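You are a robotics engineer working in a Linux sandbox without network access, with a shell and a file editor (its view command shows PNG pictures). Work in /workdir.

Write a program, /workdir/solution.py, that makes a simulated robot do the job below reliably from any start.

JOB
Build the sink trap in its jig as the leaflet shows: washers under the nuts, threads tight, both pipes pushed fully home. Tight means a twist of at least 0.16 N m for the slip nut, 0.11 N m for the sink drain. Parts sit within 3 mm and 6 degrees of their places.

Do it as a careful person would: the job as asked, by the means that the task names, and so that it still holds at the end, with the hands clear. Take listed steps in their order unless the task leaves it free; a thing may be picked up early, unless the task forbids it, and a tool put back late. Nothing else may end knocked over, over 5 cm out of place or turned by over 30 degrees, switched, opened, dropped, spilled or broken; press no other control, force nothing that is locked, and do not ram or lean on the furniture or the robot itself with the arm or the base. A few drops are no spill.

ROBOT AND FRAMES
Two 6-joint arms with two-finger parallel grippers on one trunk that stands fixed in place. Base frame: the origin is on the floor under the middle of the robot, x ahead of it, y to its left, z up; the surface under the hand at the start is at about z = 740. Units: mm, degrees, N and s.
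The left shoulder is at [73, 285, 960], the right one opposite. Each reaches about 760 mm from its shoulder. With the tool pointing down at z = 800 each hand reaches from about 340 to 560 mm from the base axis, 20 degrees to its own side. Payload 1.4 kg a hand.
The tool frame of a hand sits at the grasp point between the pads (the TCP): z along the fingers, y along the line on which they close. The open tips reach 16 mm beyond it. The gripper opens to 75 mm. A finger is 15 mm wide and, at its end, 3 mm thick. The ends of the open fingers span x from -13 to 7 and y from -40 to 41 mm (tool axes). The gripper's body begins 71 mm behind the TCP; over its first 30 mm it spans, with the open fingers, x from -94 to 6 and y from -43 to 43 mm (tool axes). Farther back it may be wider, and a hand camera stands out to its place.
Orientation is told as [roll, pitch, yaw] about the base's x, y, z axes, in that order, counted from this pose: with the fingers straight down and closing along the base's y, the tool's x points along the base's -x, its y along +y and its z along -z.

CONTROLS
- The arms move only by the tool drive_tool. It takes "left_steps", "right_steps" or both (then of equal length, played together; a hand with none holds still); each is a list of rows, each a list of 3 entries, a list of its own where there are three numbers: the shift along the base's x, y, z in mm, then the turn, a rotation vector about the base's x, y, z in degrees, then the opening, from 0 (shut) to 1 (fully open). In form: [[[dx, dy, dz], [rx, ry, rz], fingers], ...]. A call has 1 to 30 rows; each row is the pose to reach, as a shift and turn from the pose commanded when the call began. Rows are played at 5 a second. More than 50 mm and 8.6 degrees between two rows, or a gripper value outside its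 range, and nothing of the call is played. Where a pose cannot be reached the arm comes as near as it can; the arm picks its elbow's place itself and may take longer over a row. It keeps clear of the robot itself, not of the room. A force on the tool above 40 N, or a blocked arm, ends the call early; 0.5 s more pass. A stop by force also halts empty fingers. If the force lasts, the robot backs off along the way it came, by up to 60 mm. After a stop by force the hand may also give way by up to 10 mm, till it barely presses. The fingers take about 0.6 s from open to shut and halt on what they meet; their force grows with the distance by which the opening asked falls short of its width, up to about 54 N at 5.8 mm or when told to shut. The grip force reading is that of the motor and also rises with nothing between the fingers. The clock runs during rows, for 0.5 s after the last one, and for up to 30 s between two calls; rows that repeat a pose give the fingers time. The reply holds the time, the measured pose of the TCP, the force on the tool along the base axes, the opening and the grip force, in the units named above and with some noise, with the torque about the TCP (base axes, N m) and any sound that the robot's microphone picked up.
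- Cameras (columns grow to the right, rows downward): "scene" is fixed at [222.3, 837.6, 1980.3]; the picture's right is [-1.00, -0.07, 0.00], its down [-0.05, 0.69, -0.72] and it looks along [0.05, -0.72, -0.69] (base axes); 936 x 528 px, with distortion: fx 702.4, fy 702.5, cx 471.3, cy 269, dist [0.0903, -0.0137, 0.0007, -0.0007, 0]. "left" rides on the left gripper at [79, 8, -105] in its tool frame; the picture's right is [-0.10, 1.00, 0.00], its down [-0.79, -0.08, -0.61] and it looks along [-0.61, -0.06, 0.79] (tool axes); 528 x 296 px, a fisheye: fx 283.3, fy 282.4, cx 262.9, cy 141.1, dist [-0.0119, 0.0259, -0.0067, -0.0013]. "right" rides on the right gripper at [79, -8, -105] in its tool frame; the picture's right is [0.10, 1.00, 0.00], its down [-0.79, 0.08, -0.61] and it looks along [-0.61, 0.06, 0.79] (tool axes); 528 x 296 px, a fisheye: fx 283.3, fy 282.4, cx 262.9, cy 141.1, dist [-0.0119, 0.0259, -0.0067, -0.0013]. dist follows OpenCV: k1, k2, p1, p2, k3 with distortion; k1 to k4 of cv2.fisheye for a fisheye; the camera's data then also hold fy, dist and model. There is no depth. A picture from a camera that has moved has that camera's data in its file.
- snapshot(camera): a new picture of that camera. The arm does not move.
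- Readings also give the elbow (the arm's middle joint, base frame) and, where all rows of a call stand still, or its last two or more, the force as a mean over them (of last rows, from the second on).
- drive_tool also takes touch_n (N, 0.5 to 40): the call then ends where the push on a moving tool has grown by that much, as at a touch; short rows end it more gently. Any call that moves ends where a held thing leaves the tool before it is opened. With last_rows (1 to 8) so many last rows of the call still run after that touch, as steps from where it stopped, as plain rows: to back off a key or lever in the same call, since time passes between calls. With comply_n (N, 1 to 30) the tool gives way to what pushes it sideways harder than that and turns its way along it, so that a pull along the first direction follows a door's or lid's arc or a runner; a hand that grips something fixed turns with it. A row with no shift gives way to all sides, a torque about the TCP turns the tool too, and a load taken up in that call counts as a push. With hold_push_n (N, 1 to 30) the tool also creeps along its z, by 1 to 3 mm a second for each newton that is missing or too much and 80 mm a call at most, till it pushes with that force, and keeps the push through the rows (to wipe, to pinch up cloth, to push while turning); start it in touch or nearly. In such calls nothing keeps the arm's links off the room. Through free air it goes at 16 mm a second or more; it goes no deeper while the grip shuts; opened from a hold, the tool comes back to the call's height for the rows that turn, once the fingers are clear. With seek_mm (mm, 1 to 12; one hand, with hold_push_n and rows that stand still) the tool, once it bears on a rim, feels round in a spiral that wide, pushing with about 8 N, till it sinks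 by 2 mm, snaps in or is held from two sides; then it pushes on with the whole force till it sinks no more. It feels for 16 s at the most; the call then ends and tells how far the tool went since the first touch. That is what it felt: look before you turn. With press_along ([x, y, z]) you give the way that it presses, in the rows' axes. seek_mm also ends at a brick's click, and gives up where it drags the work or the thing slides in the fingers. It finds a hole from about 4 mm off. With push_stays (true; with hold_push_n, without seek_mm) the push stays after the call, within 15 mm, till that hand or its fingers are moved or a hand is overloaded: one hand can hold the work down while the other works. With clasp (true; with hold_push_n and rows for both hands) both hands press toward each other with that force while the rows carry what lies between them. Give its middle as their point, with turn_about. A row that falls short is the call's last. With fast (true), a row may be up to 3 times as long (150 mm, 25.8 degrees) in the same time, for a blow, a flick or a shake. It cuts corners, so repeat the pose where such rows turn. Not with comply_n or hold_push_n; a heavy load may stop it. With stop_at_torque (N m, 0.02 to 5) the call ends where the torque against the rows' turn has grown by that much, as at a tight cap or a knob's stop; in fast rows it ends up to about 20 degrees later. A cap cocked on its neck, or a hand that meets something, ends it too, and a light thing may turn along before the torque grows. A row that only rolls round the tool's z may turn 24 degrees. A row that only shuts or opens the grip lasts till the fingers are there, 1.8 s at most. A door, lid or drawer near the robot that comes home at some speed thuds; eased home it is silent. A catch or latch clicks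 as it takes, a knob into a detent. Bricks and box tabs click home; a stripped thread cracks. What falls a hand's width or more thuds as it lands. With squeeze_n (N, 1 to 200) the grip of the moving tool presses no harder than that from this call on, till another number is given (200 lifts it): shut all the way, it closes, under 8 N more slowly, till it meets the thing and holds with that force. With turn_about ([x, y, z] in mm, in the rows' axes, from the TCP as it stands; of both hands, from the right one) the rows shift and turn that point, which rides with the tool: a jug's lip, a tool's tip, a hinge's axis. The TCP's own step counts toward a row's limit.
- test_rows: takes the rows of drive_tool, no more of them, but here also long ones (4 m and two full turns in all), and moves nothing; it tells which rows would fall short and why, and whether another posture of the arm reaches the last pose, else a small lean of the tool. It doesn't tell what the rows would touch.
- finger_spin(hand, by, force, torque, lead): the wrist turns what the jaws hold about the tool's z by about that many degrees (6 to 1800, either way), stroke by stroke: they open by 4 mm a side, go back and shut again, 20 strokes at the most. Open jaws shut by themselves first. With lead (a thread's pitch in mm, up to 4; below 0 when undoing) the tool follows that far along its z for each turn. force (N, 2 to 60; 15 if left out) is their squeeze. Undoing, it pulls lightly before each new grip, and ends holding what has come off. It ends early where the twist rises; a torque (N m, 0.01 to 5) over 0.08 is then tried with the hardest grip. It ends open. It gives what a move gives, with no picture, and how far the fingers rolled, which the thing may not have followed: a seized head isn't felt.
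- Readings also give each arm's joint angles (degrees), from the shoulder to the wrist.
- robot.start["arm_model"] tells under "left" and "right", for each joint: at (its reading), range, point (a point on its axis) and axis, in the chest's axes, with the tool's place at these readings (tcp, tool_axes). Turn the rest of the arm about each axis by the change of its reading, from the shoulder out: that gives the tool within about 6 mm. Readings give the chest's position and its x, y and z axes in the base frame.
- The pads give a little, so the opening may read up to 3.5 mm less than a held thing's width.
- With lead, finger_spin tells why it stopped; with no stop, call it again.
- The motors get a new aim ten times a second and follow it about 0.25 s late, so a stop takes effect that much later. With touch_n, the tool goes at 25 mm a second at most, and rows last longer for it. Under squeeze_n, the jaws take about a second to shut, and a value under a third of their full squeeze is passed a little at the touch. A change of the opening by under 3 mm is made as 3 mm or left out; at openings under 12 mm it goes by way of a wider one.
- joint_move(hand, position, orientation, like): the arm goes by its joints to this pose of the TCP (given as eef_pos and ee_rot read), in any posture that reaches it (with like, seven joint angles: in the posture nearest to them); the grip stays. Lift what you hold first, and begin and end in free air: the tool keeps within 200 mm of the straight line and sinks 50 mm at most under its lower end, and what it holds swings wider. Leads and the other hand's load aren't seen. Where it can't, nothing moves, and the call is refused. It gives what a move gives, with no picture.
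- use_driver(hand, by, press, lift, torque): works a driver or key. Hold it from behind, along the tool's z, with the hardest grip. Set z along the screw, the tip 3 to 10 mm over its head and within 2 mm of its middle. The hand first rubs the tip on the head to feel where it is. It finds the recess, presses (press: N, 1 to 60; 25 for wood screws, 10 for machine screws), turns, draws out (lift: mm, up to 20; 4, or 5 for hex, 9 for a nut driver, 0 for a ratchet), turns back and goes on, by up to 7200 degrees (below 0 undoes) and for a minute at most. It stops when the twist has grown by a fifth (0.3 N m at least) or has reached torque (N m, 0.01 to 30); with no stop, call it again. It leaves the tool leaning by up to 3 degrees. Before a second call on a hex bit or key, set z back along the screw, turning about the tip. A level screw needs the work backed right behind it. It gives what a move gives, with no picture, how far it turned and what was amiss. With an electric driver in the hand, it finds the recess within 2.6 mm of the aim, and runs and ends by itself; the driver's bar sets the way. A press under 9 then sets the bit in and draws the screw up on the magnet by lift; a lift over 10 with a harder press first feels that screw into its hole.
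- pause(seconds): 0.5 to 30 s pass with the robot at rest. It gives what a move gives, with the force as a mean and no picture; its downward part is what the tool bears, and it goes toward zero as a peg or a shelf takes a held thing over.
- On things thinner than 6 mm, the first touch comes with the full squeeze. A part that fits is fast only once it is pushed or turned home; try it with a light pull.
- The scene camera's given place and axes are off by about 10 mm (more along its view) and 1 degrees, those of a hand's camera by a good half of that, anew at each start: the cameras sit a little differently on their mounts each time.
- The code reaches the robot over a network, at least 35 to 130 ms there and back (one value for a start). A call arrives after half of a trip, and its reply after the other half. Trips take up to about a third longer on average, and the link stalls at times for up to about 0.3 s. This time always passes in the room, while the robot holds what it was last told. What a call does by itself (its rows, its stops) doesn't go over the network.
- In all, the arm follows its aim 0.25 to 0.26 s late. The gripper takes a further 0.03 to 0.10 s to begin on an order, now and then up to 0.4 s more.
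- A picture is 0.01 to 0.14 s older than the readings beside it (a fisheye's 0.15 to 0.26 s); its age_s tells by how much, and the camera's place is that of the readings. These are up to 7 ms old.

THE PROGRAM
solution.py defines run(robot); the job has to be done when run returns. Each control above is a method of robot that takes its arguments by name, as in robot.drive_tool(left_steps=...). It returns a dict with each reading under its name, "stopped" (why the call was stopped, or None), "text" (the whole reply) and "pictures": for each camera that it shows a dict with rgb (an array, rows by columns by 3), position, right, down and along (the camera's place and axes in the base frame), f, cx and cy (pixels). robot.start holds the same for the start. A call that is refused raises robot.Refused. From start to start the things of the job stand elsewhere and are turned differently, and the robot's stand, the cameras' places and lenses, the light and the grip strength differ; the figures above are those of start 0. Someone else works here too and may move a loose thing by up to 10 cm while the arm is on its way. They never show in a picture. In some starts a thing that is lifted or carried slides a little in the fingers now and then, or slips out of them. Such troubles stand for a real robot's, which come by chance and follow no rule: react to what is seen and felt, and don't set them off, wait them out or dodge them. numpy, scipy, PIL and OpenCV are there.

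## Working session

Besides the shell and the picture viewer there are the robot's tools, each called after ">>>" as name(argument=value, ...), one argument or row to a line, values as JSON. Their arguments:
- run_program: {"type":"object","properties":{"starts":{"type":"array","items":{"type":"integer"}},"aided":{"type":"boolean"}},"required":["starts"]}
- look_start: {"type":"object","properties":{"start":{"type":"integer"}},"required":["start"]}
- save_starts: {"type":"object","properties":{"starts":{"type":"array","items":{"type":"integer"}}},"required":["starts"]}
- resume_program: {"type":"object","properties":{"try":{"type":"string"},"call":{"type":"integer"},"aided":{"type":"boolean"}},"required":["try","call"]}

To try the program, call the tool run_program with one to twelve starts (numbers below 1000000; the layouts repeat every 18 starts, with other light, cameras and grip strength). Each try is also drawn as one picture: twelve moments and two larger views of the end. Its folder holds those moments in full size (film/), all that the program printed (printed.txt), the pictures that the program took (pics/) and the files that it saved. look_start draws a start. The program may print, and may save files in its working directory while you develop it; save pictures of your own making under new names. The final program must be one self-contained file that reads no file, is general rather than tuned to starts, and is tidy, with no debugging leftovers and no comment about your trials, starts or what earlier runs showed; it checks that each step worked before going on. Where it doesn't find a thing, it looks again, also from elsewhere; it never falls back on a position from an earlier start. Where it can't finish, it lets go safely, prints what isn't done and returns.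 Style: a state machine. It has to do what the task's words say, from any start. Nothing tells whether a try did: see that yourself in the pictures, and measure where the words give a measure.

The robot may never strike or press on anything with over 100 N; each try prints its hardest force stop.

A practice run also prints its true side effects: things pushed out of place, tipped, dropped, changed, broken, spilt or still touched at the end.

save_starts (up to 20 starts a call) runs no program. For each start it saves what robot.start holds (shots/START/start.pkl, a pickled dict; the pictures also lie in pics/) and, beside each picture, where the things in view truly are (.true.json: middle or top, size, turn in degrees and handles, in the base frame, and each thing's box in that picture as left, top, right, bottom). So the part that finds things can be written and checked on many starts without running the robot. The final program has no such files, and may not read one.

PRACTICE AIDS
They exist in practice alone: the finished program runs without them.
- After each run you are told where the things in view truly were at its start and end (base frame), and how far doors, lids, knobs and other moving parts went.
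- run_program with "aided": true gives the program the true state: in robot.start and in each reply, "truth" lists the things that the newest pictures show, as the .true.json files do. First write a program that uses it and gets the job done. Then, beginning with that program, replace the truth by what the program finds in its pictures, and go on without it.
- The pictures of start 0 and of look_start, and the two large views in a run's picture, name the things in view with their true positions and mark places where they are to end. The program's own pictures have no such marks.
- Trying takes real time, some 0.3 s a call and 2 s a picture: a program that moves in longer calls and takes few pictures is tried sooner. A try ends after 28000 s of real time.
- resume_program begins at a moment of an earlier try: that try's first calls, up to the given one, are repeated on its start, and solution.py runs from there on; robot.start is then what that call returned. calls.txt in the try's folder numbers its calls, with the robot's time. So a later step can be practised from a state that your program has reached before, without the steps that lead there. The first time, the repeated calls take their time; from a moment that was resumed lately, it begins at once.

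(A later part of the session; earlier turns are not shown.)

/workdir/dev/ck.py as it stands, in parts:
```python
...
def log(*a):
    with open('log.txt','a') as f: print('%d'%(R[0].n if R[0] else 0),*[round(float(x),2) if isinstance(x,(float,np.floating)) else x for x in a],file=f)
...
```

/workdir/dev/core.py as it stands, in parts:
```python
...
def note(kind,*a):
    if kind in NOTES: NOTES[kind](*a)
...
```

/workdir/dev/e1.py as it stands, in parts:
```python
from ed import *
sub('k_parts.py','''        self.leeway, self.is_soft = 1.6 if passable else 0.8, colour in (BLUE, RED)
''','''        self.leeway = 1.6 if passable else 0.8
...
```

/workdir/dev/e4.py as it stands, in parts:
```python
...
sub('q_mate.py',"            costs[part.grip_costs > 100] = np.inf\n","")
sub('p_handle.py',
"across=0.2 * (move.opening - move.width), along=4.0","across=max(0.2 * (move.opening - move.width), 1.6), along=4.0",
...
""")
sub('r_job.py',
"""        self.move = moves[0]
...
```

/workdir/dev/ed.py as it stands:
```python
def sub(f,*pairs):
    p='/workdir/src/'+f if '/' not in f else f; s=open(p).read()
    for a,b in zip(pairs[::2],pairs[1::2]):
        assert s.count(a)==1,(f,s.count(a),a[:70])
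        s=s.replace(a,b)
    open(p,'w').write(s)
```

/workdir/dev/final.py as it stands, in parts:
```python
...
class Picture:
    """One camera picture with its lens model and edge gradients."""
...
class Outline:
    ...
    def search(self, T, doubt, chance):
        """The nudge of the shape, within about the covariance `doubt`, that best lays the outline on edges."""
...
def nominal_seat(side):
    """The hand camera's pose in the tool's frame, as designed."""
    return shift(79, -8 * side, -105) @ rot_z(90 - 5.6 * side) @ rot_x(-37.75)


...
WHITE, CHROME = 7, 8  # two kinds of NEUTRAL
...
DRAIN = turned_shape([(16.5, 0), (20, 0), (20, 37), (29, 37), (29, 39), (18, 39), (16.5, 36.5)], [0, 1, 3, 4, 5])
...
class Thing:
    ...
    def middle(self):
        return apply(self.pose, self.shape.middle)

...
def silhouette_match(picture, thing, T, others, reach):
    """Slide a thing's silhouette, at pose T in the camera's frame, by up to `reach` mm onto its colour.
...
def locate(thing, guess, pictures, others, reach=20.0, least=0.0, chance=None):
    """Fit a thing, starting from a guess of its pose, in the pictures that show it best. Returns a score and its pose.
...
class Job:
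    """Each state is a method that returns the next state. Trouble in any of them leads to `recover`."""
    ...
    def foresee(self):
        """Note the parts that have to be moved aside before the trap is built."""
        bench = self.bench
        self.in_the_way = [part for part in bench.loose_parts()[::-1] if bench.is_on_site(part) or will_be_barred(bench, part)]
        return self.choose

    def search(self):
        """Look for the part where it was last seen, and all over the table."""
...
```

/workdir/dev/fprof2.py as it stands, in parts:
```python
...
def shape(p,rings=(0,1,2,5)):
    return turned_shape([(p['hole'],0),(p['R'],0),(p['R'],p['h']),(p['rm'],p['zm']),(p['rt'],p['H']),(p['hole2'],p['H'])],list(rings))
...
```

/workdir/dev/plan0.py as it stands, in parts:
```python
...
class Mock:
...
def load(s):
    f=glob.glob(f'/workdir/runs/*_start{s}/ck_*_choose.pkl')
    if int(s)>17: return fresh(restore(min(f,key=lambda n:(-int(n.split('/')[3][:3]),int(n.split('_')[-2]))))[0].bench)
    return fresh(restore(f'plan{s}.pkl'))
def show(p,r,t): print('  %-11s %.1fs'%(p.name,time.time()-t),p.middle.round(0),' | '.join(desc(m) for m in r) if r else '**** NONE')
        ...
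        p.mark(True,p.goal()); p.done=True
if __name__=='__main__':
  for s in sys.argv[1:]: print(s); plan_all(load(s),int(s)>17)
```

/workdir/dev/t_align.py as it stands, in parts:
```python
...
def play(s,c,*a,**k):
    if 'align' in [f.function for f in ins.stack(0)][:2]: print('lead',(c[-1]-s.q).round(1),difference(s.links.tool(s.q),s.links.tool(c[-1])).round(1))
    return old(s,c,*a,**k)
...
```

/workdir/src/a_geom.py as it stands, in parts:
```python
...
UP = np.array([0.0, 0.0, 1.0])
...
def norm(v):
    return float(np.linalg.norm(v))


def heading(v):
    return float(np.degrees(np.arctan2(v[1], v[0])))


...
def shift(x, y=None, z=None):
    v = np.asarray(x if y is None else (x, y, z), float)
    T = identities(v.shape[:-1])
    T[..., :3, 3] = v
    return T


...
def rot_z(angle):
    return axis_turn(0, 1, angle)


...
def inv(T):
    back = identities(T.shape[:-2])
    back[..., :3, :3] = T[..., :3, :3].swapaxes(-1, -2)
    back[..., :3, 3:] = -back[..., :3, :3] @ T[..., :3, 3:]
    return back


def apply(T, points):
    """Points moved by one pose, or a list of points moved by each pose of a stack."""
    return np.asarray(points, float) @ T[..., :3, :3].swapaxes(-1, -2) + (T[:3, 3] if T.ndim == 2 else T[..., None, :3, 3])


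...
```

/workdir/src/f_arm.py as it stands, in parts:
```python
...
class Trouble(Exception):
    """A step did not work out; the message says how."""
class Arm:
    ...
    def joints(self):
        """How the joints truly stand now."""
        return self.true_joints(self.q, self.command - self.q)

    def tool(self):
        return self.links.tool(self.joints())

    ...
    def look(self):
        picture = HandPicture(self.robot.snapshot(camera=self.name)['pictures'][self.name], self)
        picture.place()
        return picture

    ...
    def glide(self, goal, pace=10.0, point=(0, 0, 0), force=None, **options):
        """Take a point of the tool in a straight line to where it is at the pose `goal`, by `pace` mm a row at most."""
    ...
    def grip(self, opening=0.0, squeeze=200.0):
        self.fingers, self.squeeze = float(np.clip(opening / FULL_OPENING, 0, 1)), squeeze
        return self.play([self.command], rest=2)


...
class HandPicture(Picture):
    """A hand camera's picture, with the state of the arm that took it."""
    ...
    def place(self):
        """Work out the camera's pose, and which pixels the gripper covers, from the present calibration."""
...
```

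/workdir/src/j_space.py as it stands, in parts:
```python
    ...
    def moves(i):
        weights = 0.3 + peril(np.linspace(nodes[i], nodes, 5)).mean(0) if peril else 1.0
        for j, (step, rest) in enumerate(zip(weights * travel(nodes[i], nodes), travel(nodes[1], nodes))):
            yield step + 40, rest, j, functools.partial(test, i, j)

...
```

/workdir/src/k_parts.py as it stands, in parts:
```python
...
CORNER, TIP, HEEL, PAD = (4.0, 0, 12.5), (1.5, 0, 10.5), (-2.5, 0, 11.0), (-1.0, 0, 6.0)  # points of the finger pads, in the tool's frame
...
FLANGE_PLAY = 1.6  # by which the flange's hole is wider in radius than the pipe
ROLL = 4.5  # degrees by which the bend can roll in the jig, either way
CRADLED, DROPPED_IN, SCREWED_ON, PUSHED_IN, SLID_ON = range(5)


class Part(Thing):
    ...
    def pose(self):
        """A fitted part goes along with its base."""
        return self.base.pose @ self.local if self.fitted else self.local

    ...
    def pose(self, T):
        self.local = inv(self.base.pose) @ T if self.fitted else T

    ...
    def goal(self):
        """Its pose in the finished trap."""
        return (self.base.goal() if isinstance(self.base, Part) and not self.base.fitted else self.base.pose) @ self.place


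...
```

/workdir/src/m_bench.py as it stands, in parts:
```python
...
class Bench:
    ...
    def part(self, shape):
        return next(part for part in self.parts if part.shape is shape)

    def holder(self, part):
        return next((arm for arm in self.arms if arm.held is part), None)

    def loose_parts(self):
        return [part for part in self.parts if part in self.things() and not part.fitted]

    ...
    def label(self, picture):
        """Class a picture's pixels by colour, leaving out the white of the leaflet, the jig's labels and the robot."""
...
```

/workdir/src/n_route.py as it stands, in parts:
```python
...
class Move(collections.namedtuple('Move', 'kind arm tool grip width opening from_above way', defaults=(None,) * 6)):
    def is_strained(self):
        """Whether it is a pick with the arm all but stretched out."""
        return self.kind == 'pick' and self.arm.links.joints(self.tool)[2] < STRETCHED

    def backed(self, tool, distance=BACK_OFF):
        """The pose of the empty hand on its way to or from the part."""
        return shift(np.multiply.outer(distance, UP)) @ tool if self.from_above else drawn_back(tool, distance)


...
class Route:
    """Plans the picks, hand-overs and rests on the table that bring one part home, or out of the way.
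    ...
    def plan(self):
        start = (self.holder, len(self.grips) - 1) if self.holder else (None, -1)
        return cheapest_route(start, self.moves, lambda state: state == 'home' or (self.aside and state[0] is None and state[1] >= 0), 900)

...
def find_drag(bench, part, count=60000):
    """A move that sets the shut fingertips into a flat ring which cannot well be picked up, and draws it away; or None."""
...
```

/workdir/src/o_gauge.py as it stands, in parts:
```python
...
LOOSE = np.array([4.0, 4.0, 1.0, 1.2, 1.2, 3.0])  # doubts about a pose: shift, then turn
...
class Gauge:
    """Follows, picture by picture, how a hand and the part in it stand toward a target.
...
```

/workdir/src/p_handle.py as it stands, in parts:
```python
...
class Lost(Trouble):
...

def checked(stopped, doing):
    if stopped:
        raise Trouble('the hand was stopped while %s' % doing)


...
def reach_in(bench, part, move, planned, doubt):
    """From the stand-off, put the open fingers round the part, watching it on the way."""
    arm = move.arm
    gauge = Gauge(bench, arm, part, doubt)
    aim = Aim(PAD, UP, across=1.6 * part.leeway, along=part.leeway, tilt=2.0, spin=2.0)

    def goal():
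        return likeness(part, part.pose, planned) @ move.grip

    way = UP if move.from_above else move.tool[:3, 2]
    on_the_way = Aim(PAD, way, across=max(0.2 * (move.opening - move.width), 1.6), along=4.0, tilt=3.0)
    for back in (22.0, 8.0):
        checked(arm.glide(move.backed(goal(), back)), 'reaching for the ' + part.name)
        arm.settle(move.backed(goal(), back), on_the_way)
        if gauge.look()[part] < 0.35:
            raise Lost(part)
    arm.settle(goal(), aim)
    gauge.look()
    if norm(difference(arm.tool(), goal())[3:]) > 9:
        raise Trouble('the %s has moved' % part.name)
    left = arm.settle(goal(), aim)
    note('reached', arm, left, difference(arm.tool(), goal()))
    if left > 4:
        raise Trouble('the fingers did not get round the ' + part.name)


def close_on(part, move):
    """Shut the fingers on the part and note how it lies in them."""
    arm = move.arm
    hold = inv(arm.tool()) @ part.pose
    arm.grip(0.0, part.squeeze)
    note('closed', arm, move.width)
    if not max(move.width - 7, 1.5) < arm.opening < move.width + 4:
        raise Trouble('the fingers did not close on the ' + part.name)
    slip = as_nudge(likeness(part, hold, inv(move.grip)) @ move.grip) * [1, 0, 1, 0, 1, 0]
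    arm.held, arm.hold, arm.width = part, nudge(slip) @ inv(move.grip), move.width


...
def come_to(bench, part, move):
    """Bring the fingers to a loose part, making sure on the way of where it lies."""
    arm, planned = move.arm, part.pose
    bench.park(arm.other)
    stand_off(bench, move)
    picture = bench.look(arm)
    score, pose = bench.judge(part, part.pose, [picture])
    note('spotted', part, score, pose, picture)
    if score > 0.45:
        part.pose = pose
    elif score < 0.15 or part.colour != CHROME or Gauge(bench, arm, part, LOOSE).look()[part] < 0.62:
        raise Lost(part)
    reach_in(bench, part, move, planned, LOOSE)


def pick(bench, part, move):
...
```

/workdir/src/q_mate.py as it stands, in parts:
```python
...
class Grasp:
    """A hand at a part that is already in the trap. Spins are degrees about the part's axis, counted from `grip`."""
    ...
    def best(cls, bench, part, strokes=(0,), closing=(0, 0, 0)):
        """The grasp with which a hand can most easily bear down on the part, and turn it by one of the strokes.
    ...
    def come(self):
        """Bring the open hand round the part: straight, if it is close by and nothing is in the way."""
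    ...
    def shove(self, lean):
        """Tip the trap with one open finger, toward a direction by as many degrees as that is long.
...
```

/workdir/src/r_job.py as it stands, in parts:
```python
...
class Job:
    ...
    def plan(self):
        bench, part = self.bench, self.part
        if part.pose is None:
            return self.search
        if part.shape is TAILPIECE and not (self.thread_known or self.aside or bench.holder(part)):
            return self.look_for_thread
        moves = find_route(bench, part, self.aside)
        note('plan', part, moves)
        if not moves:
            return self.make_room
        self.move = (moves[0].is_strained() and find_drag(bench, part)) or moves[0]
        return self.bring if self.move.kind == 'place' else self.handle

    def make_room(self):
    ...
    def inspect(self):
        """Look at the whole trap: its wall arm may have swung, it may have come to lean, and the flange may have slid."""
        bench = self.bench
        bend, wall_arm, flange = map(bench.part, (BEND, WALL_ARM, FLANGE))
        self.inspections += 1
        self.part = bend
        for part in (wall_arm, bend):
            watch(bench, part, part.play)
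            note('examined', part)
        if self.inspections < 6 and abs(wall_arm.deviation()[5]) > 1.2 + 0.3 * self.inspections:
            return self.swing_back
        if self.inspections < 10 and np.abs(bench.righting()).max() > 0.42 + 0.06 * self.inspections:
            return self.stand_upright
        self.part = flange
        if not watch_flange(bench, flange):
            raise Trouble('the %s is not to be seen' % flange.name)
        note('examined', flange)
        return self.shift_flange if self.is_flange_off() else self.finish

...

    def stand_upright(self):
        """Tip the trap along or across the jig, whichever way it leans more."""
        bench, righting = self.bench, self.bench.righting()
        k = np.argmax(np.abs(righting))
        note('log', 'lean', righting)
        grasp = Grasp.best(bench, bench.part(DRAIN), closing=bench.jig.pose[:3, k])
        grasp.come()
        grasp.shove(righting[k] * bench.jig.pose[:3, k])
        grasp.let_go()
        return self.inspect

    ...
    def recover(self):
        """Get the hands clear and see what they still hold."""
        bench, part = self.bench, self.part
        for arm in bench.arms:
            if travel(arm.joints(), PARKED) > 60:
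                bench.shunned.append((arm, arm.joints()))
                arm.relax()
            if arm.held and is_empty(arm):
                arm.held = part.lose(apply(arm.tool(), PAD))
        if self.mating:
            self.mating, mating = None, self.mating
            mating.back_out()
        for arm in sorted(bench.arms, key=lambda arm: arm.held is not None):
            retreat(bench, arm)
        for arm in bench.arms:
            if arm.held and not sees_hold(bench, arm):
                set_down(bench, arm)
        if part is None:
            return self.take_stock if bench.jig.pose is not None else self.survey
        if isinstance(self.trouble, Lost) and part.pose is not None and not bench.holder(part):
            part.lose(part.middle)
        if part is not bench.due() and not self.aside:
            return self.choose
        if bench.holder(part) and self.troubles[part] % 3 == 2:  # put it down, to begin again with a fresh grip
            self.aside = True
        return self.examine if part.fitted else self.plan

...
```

View /workdir/dev/v.png

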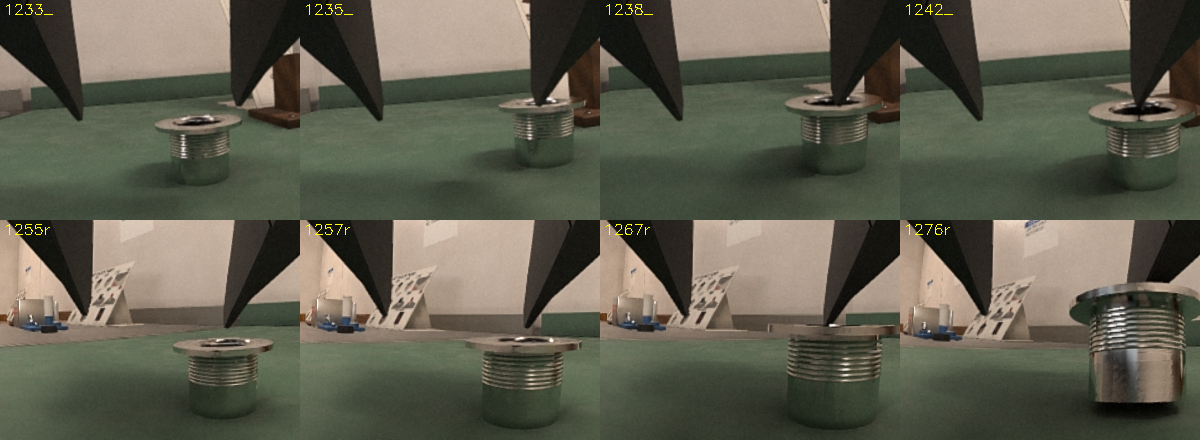

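```bash
cd /workdir; cat src/i_find.py | sed -n 95,231p; sed -n 1,60p src/c_vision.py
```

```text
        for _ in range(count):
            i = np.unravel_index(np.argmax(best), best.shape)
            places.append((best[i] / 2, shift(*self.points[i][:2], TABLE_Z) @ self.turn @ rot_z(yaws[np.argmax(scores[:, i[0], i[1]])])))
            best[np.linalg.norm(self.points - self.points[i], axis=-1) < apart] = -2
        return places

    def places_for(self, thing, tilt, count):
        rest = thing.resting(tilt)
        P, half = apply(rest, thing.shape.surface(1.5)), int(thing.shape.radius / self.CELL) + 4
        lopsided = not thing.is_round or tilt % 180
        yaws = np.arange(0, 360, 6 if thing.shape.radius > 40 else 30) if lopsided else [0]
        places = self.best_places(lambda yaw: stencil(apply(rot_z(yaw), P)[:, :2], self.CELL, half), yaws, count, 30)
        return [T @ rest for score, T in places if score > 0.12]


def find_leaflet(pictures, jig):
    """The pose of the leaflet's lower edge."""
    view = TopView(pictures, NEUTRAL, jig, 0, 380)
    grid = view.CELL * plane_grid(np.arange(-85, 86), np.arange(-55, 56), 0)

    def weights_at(yaw):
        x, y, _ = np.moveaxis(apply(rot_z(-yaw), grid), -1, 0)
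        inside = (np.abs(x) < 220) & (y > 0) & (y < 40)
        outside = (np.abs(x) < 240) & (np.abs(y) < 30) & ~inside
        return (inside / inside.sum() - outside / outside.sum()).astype(np.float32)

    score, pose = view.best_places(weights_at, np.arange(-30, 31, 2), 1, 0)[0]
    return pose if score > 0.5 else None


def in_camera(picture, things):
    return [(thing.shape, inv(picture.pose) @ thing.pose) for thing in things]


def silhouette_match(picture, thing, T, others, reach):
    """Slide a thing's silhouette, at pose T in the camera's frame, by up to `reach` mm onto its colour.

    Returns the match (up to 1), the share of the silhouette that could be judged, and the pose.
    """
    cell = np.clip(thing.shape.radius / 35, 1.0, 2.5)
    middle = apply(T, thing.shape.middle)
    facing, depth = swing(UP, middle), norm(middle)
    half, play = int(1.15 * thing.shape.radius / cell) + 4, int(reach / cell)
    P = apply(inv(facing) @ T, thing.shape.surface(1.5))
    mirrors_no_table = seen_from_above(apply(picture.pose @ facing, P)) if thing.colour == CHROME else slice(None)
    weights = stencil(P[:, :2] / P[:, 2:] * depth, cell, half, mirrors_no_table)
    line = cell * np.arange(-half - play, half + play + 1)
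    grid = apply(facing, plane_grid(line, line, depth))
    patch = sample(evidence(picture, thing.colour), picture.project(grid))
    known = sample((picture.kind != UNKNOWN).astype(np.float32), picture.project(grid))
    for shape, U in others:
        hidden = shape.hides(apply(inv(U), grid[::3, ::3].reshape(-1, 3) * (1 - 25 / depth)), inv(U)[:3, 3])
        known[np.kron(hidden.reshape(grid[::3, ::3].shape[:2]), np.ones((3, 3), bool))[:len(line), :len(line)]] = 0
    scores = cv2.matchTemplate(patch * known, weights, cv2.TM_CCORR)
    judged = cv2.matchTemplate(known, np.abs(weights), cv2.TM_CCORR)
    away = np.linalg.norm(plane_grid(*[np.arange(-play, play + 1)] * 2, 0), axis=-1) / max(play, 1)
    i, j = np.unravel_index(np.argmax(scores / (judged + 0.5) - 0.1 * away ** 2), scores.shape)
    return scores[i, j] / (judged[i, j] + 0.05), judged[i, j] / 2, swing(middle, grid[half + i, half + j]) @ T


def locate(thing, guess, pictures, others, reach=20.0, least=0.0, chance=None):
    """Fit a thing, starting from a guess of its pose, in the pictures that show it best. Returns a score and its pose.

    With a source of chance, a poor fit is followed by wider searches.
    """
    shape, middle = thing.shape, apply(guess, thing.shape.middle)
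    others = [other for other in others if norm(other.middle - middle) < other.shape.radius + shape.radius + 90]
    skin = apply(guess, shape.surface(8.0))
    worth = {p: np.mean(p.shows(p.pixels(skin))) ** 2 * 300 / max(norm(p.pose[:3, 3] - middle), 150) for p in pictures}
    views = []
    for p in sorted(pictures, key=worth.get, reverse=True)[:5]:
        if worth[p] > 0.1 * max(worth.values()) > 0:
            match, judged, T = silhouette_match(p, thing, inv(p.pose) @ guess, in_camera(p, others), reach)
            views.append((judged * worth[p] + 1e-6, match, p, p.pose @ T))
    views = sorted(views, key=lambda view: -view[0])[:3]
    if not views:
        return 0.0, guess
    weights, matches, pictures, poses = zip(*[view for view in views if view[0] > 0.2 * views[0][0]])
    match = np.average(matches, weights=weights)
    if match < least:
        return 0.0, guess

    rays = [unit(apply(T, shape.middle) - p.pose[:3, 3]) for p, T in zip(pictures, poses)]
    across = [np.eye(3) - np.outer(ray, ray) for ray in rays]
    prior = np.diag([0.01, 0.01, 0.15])
    centre = np.linalg.solve(prior + sum(across), prior @ middle + sum(A @ p.pose[:3, 3] for A, p in zip(across, pictures)))
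    start = shift(centre - middle) @ guess
    slips = [turn_vector(swing(centre - p.pose[:3, 3], ray))@p.pose[:3, :3] for p, ray in zip(pictures, rays)]

    def pose_of(x):
        return about(centre, nudge(x)) @ start

    def poses_of(x):
        return [turn(slip) @ inv(p.pose) @ pose_of(x) for p, slip in zip(pictures, x[6:].reshape(-1, 3))]

    def outlines_at(x):
        return [Outline(p, shape, T, in_camera(p, others)) for p, T in zip(pictures, poses_of(x))]

    def attempt(x, first_stages):
        for stages in (first_stages, (3, 2)):
            outlines = outlines_at(x)
            x, _ = fit(poses_of, outlines, spread, stages, x)
        return np.average([outline.support(T) for outline, T in zip(outlines, poses_of(x))], weights=weights), x

    first, spread = np.append(np.zeros(6), slips), np.array([10, 10, 4, 3, 3, 8] + [0.5, 0.5, 0.2] * len(pictures))
    support, x = attempt(first, (6, 4))
    for share in (0.4, 0.7, 0.5) if chance else ():
        if support < 0.85:
            found = sought(poses_of, outlines_at(first)[:1], np.diag((share * spread) ** 2), first, chance)
            support, x = max((support, x), attempt(found, (3,)), key=lambda one: one[0])
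    match = np.average([silhouette_match(p, thing, T, in_camera(p, others), 2)[0] for p, T in zip(pictures, poses_of(x))], weights=weights)
    light = np.average([shine(p, shape, T) for p, T in zip(pictures, poses_of(x))], weights=weights)
    doubt = {WHITE: 0.6 - light, CHROME: light - 0.5}.get(thing.colour, 0.0)
    return (match + support) / 2 - 0.5 * max(doubt, 0.0), pose_of(x)


def thread_vote(picture, T, others):
    """Above zero if the tailpiece, at pose T in the camera's frame, shows its thread at its upper end.

    The thread breaks the streaks of light that run along the smooth tube.
    """
    eye = inv(T)[:3, 3]
    around = np.radians(heading(eye)) + np.arcsin(np.linspace(-0.75, 0.75, 21))[:, None]
    light = np.log(picture.rgb.astype(np.float32).mean(2) + 25)
    breaks = []
    for heights in (85 - np.arange(6, 22, 0.5), np.arange(6, 22, 0.5)):
        P = apply(T, np.stack(np.broadcast_arrays(16 * np.cos(around), 16 * np.sin(around), heights), -1))
        uv = picture.project(P)
        seen = picture.shows(uv)
        for shape, U in others:
            seen &= ~shape.hides(apply(inv(U), P.reshape(-1, 3)), inv(U)[:3, 3]).reshape(seen.shape)
        strips = sample(light, uv)[seen.all(1)]
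        if len(strips) < 10:
            return 0.0
        steps = np.sqrt(np.abs(strips[:, 4:] - strips[:, :-4]) + 0.004).mean(0) ** 2
        breaks.append(steps[4:15].max() / (steps[19:].mean() + 0.02))
    return float(np.log(breaks[0] / breaks[1]))


# ---------------------------------------------------------------- pictures and model fitting

class Picture:
    """One camera picture with its lens model and edge gradients."""

    def __init__(self, data):
        self.rgb = np.asarray(data['rgb'])
        self.height, self.width = self.rgb.shape[:2]
        self.focal = np.array([data['f'], data.get('fy', data['f'])], float)
        self.centre = np.array([data['cx'], data['cy']], float)
        self.dist = np.array(data.get('dist', np.zeros(5)), float)
        self.fisheye = data.get('model') == 'fisheye'
        u, _, vt = np.linalg.svd(np.array([data['right'], data['down'], data['along']], float).T)
        self.told = shift(data['position'])
        self.told[:3, :3] = u @ vt
        self.pose = self.told
        self.free = np.zeros((self.height, self.width), bool)
        self.free[2:-2, 2:-2] = True

    def project(self, X):
        """Pixels of points given in the camera's frame."""
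        k = self.dist
        if self.fisheye:
            r = np.hypot(X[..., 0], X[..., 1]) + 1e-9
            t = np.minimum(np.arctan2(r, X[..., 2]), 1.3)
            s = t * t
            scale = t * (1 + s * (k[0] + s * (k[1] + s * (k[2] + s * k[3])))) / r
            return X[..., :2] * scale[..., None] * self.focal + self.centre
        depth = np.maximum(X[..., 2], 0.4 * np.hypot(X[..., 0], X[..., 1]) + 1e-6)
        x, y = X[..., 0] / depth, X[..., 1] / depth
        s = x * x + y * y
        g = 1 + s * (k[0] + s * (k[1] + s * k[4]))
        return np.stack([x * g + 2 * k[2] * x * y + k[3] * (s + 2 * x * x),
                         y * g + k[2] * (s + 2 * y * y) + 2 * k[3] * x * y], -1) * self.focal + self.centre

    def pixels(self, P):
        return self.project(apply(inv(self.pose), P))

    def rays(self, uv):
        """Directions, in the camera's frame, through pixels."""
        uv = np.asarray(uv, float)
        K = np.array([[self.focal[0], 0, self.centre[0]], [0, self.focal[1], self.centre[1]], [0, 0, 1]])
        undistort = cv2.fisheye.undistortPoints if self.fisheye else cv2.undistortPoints
        n = undistort(uv.reshape(-1, 1, 2), K, self.dist).reshape(uv.shape)
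        return unit(np.concatenate([n, np.ones(n.shape[:-1] + (1,))], -1))

    def on_level(self, uv, z):
        ray = self.rays(uv) @ self.pose[:3, :3].T
        return self.pose[:3, 3] + ray * ((z - self.pose[2, 3]) / np.minimum(ray[..., 2], -0.02))[..., None]

    def shows(self, uv):
        i = np.round(uv).astype(int)
        return self.free[np.clip(i[..., 1], 0, self.height - 1), np.clip(i[..., 0], 0, self.width - 1)]

    def paint(self, image, corners, value):
        """Fill the place of a flat face, given in the camera's frame, in an image of this picture's size."""
        rim = np.linspace(corners, np.roll(corners, -1, 0), 7).swapaxes(0, 1).reshape(-1, 3)
        cv2.fillPoly(image, [np.round(self.project(rim)).astype(np.int32)], value)
```

```bash
cd /workdir/dev; cat > rp.py <<'E'
from plan0 import *
def replay(run,n,b,opening=75.):
    f=glob.glob('/workdir/runs/%s/pics/%d_*.json'%(run,n))[0]; d=json.load(open(f)); arm=b.arms['right' in f]
    d['rgb']=cv2.imread(f[:-4]+'png')[...,::-1].copy()
    C=Picture(d).told; T=C@inv(nominal_seat(arm.side)); arm.q=arm.links.joints(T); arm.command=arm.q+arm.bias; arm.opening=opening; arm.drift=np.zeros(6)
    p=HandPicture(d,arm); p.place(); b.label(p); return arm,p
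if __name__=='__main__':
    job=Job(Mock()); b=job.bench; b.jig.pose=shift(560,25,740)@rot_z(-90); dr=b.part(DRAIN); ims=[]
    for run,ns in (('071_start113',((1233,45),(1235,22),(1238,8),(1242,0),(1254,45),(1255,22),(1257,8),(1267,0))),('071_start117',((166,45),(168,22),(171,8),(173,0)))):
      for n,back in ns:
        arm,p=replay(run,n,b); rim=apply(arm.tool(),np.array(PAD)+back*UP); guess=shift(rim-38*UP); dr.pose=guess
        out=[]
        for reach in (20,45):
            s,T=locate(dr,guess,[p],[],reach,.25,b.chance); out.append('%d: %.2f %s'%(reach,s,(apply(inv(arm.tool()),apply(T,38*UP))-PAD-back*UP).round(0)))
        b.look=lambda a:p; g=Gauge(b,arm,dr,LOOSE); s=g.look()[dr]
        m=silhouette_match(p,dr,inv(arm.tool()@arm.seat)@dr.pose,[],2)[0]
        print(n,out,'gauge %.2f'%s,(apply(inv(arm.tool()),apply(dr.pose,38*UP))-PAD-back*UP).round(0),'match %.2f'%m)
E
python rp.py; rm -rf g
```

```text
1233 ['20: 0.80 [ -7. -32.  10.]', '45: 0.80 [ -7. -33.  10.]'] gauge 0.83 [ -7. -33.  10.] match 0.77
1235 ['20: 0.42 [-29.   8.   8.]', '45: 0.42 [-31.  13.   9.]'] gauge 0.66 [ -0. -11.  -9.] match -0.10
1238 ['20: 0.00 [0. 0. 0.]', '45: 0.41 [-35.  20.   8.]'] gauge 0.63 [-17.  -9.  11.] match -0.13
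1242 ['20: 0.40 [-30.  19.  11.]', '45: 0.41 [-30.  19.  11.]'] gauge 0.64 [-8. -7.  7.] match -0.16
1254 ['20: 0.57 [-29.   7.  18.]', '45: 0.56 [-29.   7.  19.]'] gauge 0.61 [-18.  -3.  -2.] match 0.41
1255 ['20: 0.48 [-8. -2.  6.]', '45: 0.48 [-6. -2.  3.]'] gauge 0.42 [ 0.  0. -1.] match 0.41
1257 ['20: 0.53 [12.  3. -5.]', '45: 0.53 [14.  3. -7.]'] gauge 0.59 [10.  2.  0.] match 0.45
1267 ['20: 0.54 [ 23.   2. -14.]', '45: 0.53 [ 25.   9. -17.]'] gauge 0.40 [9. 1. 3.] match 0.48
166 ['20: 0.80 [14. -7. -3.]', '45: 0.79 [14. -7. -2.]'] gauge 0.73 [11. -8.  0.] match 0.64
168 ['20: 0.74 [16. -7. -5.]', '45: 0.72 [16. -7. -5.]'] gauge 0.81 [16. -7. -3.] match 0.74
171 ['20: 0.74 [13. -4. -1.]', '45: 0.74 [13. -4. -2.]'] gauge 0.87 [13. -4. -1.] match 0.62
173 ['20: 0.77 [ 7. -5.  5.]', '45: 0.78 [ 7. -5.  5.]'] gauge 0.73 [ 7. -5.  5.] match 0.82
```

```bash
cd /workdir/dev; cat > t9.py <<'E'
from plan0 import *
job=load('9'); b=job.bench; dr=b.part(DRAIN); print(dr.middle, b.jig.middle)
job.foresee(); print([ (p.name,p.middle.round(0)) for p in job.in_the_way])
for sl in Route.SLACKS:
    t=time.time(); r=Route(b,dr,True,slack=sl).plan(); show(dr,r,t)
    if r:
        m=r[0]; print(sl,apply(inv(m.grip),38*UP).round(1),m.arm.links.joints(m.tool).round(0),'heading',heading(m.tool[:3,2]))
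E
python t9.py; grep -n "STRETCHED" ../src/e_kin.py ../src/j_space.py | head -3; grep -n "JOINT_LOW" ../src/e_kin.py | head -2; python - <<'E'
import glob,re,numpy as np
v=[]
for d in sorted(glob.glob('/workdir/runs/070_start*')):
    for l in open(d+'/log.txt'):
        m=re.search(r'spotted (.*?) (\d\.\d+) \[(.*)\]',l)
        if m: x=np.array(m.group(3).split(),float); v.append((np.linalg.norm(x[:2]),x[2],np.linalg.norm(x[3:]),float(m.group(2)),m.group(1),d[-3:]))
a=np.array([x[:4] for x in v]); print(np.percentile(a,[5,50,80,90,95,98,100],axis=0).round(2))
for x in sorted(v)[-12:]: print(np.round(x[:4],2),x[4:])
E
```

```text
[744.22  80.92 759.5 ] [ 508.71 -220.6   770.03]
[('sink drain', array([744.,  81., 760.])), ('tailpiece', array([ 450., -194.,  766.]))]
  sink drain  0.1s [744.  81. 760.] **** NONE
  sink drain  0.1s [744.  81. 760.] **** NONE
  sink drain  0.1s [744.  81. 760.] **** NONE
  sink drain  0.4s [744.  81. 760.] pick l z45 t60 j3=34 o17 | put l z45 t60 j3=129 o17
4.5 [ 4.   0.  12.5] [15. 81. 35.  5. 77. -7.] heading -29.797933556775877
../src/e_kin.py:8:STRETCHED = 41.0  # the elbow's angle below which the arm follows its commands poorly
../src/j_space.py:147:    usable = (joint_margin(Q) > 4) & (Q[:, 2] > STRETCHED)
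6:JOINT_LOW = np.array([-148.0, -88.0, 22.0, -88.0, 3.0, -118.0])
85:    return np.minimum(q - JOINT_LOW, JOINT_HIGH - q).min(-1)
[[ 0.53 -5.2   0.36  0.63]
 [ 2.27 -0.5   0.87  0.83]
 [ 4.1   1.56  1.78  0.88]
 [ 5.48  2.76  2.45  0.9 ]
 [ 7.28  3.68  2.95  0.92]
 [10.29  4.48  5.74  0.93]
 [13.04  7.8   8.12  0.94]]
[6.16 1.9  0.81 0.81] ('slip washer', '107')
[6.67 4.5  0.71 0.79] ('tailpiece', 't97')
[6.72 7.8  1.96 0.92] ('wall arm', '107')
[ 7.03 -5.6   0.14  0.89] ('slip nut', '107')
[ 7.65 -2.9   2.56  0.93] ('wall arm', 't91')
[ 8.68 -1.9   0.45  0.72] ('tailpiece', 't96')
[ 9.11 -5.    5.81  0.54] ('tailpiece', 't65')
[ 9.94 -3.8   1.71  0.9 ] ('wall arm', 't96')
[10.3   2.6   0.92  0.82] ('gasket', 't93')
[10.84  1.7   0.92  0.75] ('slip washer', 't93')
[12.5  -0.1   1.7   0.67] ('tailpiece', '101')
[13.04  0.1   0.33  0.73] ('slip washer', 't93')
```

```bash
cd /workdir/dev; python - <<'E'
from ed import sub
sub('p_handle.py',
"""    for back in (22.0, 8.0):
        checked(arm.glide(move.backed(goal(), back))""",
"""    checked(arm.glide(move.backed(goal())), 'reaching for the ' + part.name)
    for back in (22.0, 8.0):
        checked(arm.glide(move.backed(goal(), back))""",
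"""    if score > 0.45:
        part.pose = pose
    elif score < 0.15 or part.colour != CHROME or Gauge(bench, arm, part, LOOSE).look()[part] < 0.62:
        raise Lost(part)
""",
"""    if score > 0.45:
        part.pose = pose
    elif score < 0.15 or part.colour != CHROME or Gauge(bench, arm, part, LOOSE).look()[part] < 0.62:
        raise Lost(part)
    if norm(part.middle - apply(planned, part.shape.middle)) > 18:
        raise Lost(part)
""",
'''    """Shut the fingers on the part and note how it lies in them."""
    arm = move.arm
    hold = inv(arm.tool()) @ part.pose
    arm.grip(0.0, part.squeeze)
''',
'''    """Shut the fingers on the part and note how it lies in them. A hard pinch at arm's length would shoot it away."""
    arm = move.arm
    hold = inv(arm.tool()) @ part.pose
    arm.grip(0.0, min(part.squeeze, 7.5) if move.is_strained() and part.is_round else part.squeeze)
''')
sub('r_job.py',
"""        self.move = (moves[0].is_strained() and find_drag(bench, part)) or moves[0]
""","""        self.move = (moves[0].is_strained() and find_drag(bench, part)) or moves[0]
        self.aside |= bool(self.move.is_strained())  # such a grip is only good for bringing it nearer
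""",
"""        if isinstance(self.trouble, Lost) and part.pose is not None and not bench.holder(part):
""","""        if part in bench.loose_parts():
""",
"""        if self.inspections < 10 and np.abs(bench.righting()).max() > 0.42 + 0.06 * self.inspections:
""","""        if self.inspections < 10 and self.leanings().max() > 0.42 + 0.06 * self.inspections:
""",
'''    def stand_upright(self):
        """Tip the trap along or across the jig, whichever way it leans more."""
        bench, righting = self.bench, self.bench.righting()
        k = np.argmax(np.abs(righting))
        note('log', 'lean', righting)
        grasp = Grasp.best(bench, bench.part(DRAIN), closing=bench.jig.pose[:3, k])
        grasp.come()
        grasp.shove(righting[k] * bench.jig.pose[:3, k])
''','''    def leanings(self):
        """How badly the trap leans along and across the jig."""
        return np.abs(self.bench.righting()) * (1.0, 0.75)

    def stand_upright(self):
        """Tip the trap along or across the jig, and by as much further as it will rock back in the jig's play."""
        bench, k = self.bench, np.argmax(self.leanings())
        lean, way = bench.righting()[k], bench.jig.pose[:3, k]
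        note('log', 'lean', bench.righting())
        grasp = Grasp.best(bench, bench.part(DRAIN), closing=way)
        grasp.come()
        grasp.shove((lean + ROCKING[k][int(lean > 0)]) * way)
''')
sub('k_parts.py',"""ROLL = 4.5  # degrees by which the bend can roll in the jig, either way
""","""ROLL = 4.5  # degrees by which the bend can roll in the jig, either way
ROCKING = ((-1.0, -0.15), (-0.5, 0.5))  # degrees lost when the trap has been tipped along or across the jig, backward or forward
""")
E
grep -n "Lost" ../src/*.py | grep -v "raise Lost"; grep -n "raise Lost" ../src/*.py | wc -l
```

```text
../src/p_handle.py:5:class Lost(Trouble):
6
```

```bash
cd /workdir/dev; python - <<'E'
from ed import sub
sub('p_handle.py',
"""    if norm(part.middle - apply(planned, part.shape.middle)) > 18:
        raise Lost(part)
""","""    if norm(part.middle - apply(planned, part.shape.middle)) > 18:
        raise Shifted(part)
""",
"""def checked(stopped, doing):
""","""class Shifted(Trouble):
    def __str__(self):
        return 'the %s lies a little way from where it was' % self.args[0].name


def checked(stopped, doing):
""","""        raise Trouble('the %s has moved' % part.name)""","""        raise Trouble('the %s has tipped' % part.name)""")
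sub('r_job.py',"""        if part in bench.loose_parts():
""","""        if part in bench.loose_parts() and not isinstance(self.trouble, Shifted):
""")
E
timeout 560 python t_mock.py 9 2>&1 | cut -c1-150 | tail -18; grep "PLAN sink drain" log.txt | cut -c1-150
```

```text
626 shove 8.08 0.0 [ 8.1 -0.5 -0.8 -0.3  1.1  1.6]
627 shove 3.59 0.0 [ 3.6  0.4 -0.1 -0.1  1.5  2.5]
628 shove -0.21 0.0 [-0.2 -0.7  0.3 -0.8  1.9  2.9]
The trap bend is in place.
The slip washer is in place.
The slip washer is in place.
The slip nut is in place.
The slip nut is in place.
The tailpiece is in place.
The wall arm is in place.
The wall flange is in place.
The gasket is in place.
The sink drain is in place.
The strainer is in place.
The trap is built.
9 sim 1150 cpu 78 607
[2.75 1.5 ] -> [0.15 1.5 ]
[-0.45  1.5 ] -> [-0.45 -0.5 ]
0 PLAN sink drain pick l z45 t60 j3=34 o17 | put l z45 t60 j3=129 o17
9 PLAN sink drain put l z46 t60 j3=129 o17
523 PLAN sink drain pick r z38 t30 j3=147 o17 | place r z38 t29 j3=79 o17
533 PLAN sink drain place r z39 t30 j3=80 o17
```

```bash
cd /workdir; mkdir -p bak/src_072; cp src/* bak/src_072/; cp dev/dev_solution.py solution.py; cat solution.py
```

```text
import sys; sys.path.insert(0,'/workdir/dev')
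from ck import *
def run(robot): drive(robot,until=lambda j,s:R[0].last.get('time',0)>4600)
```

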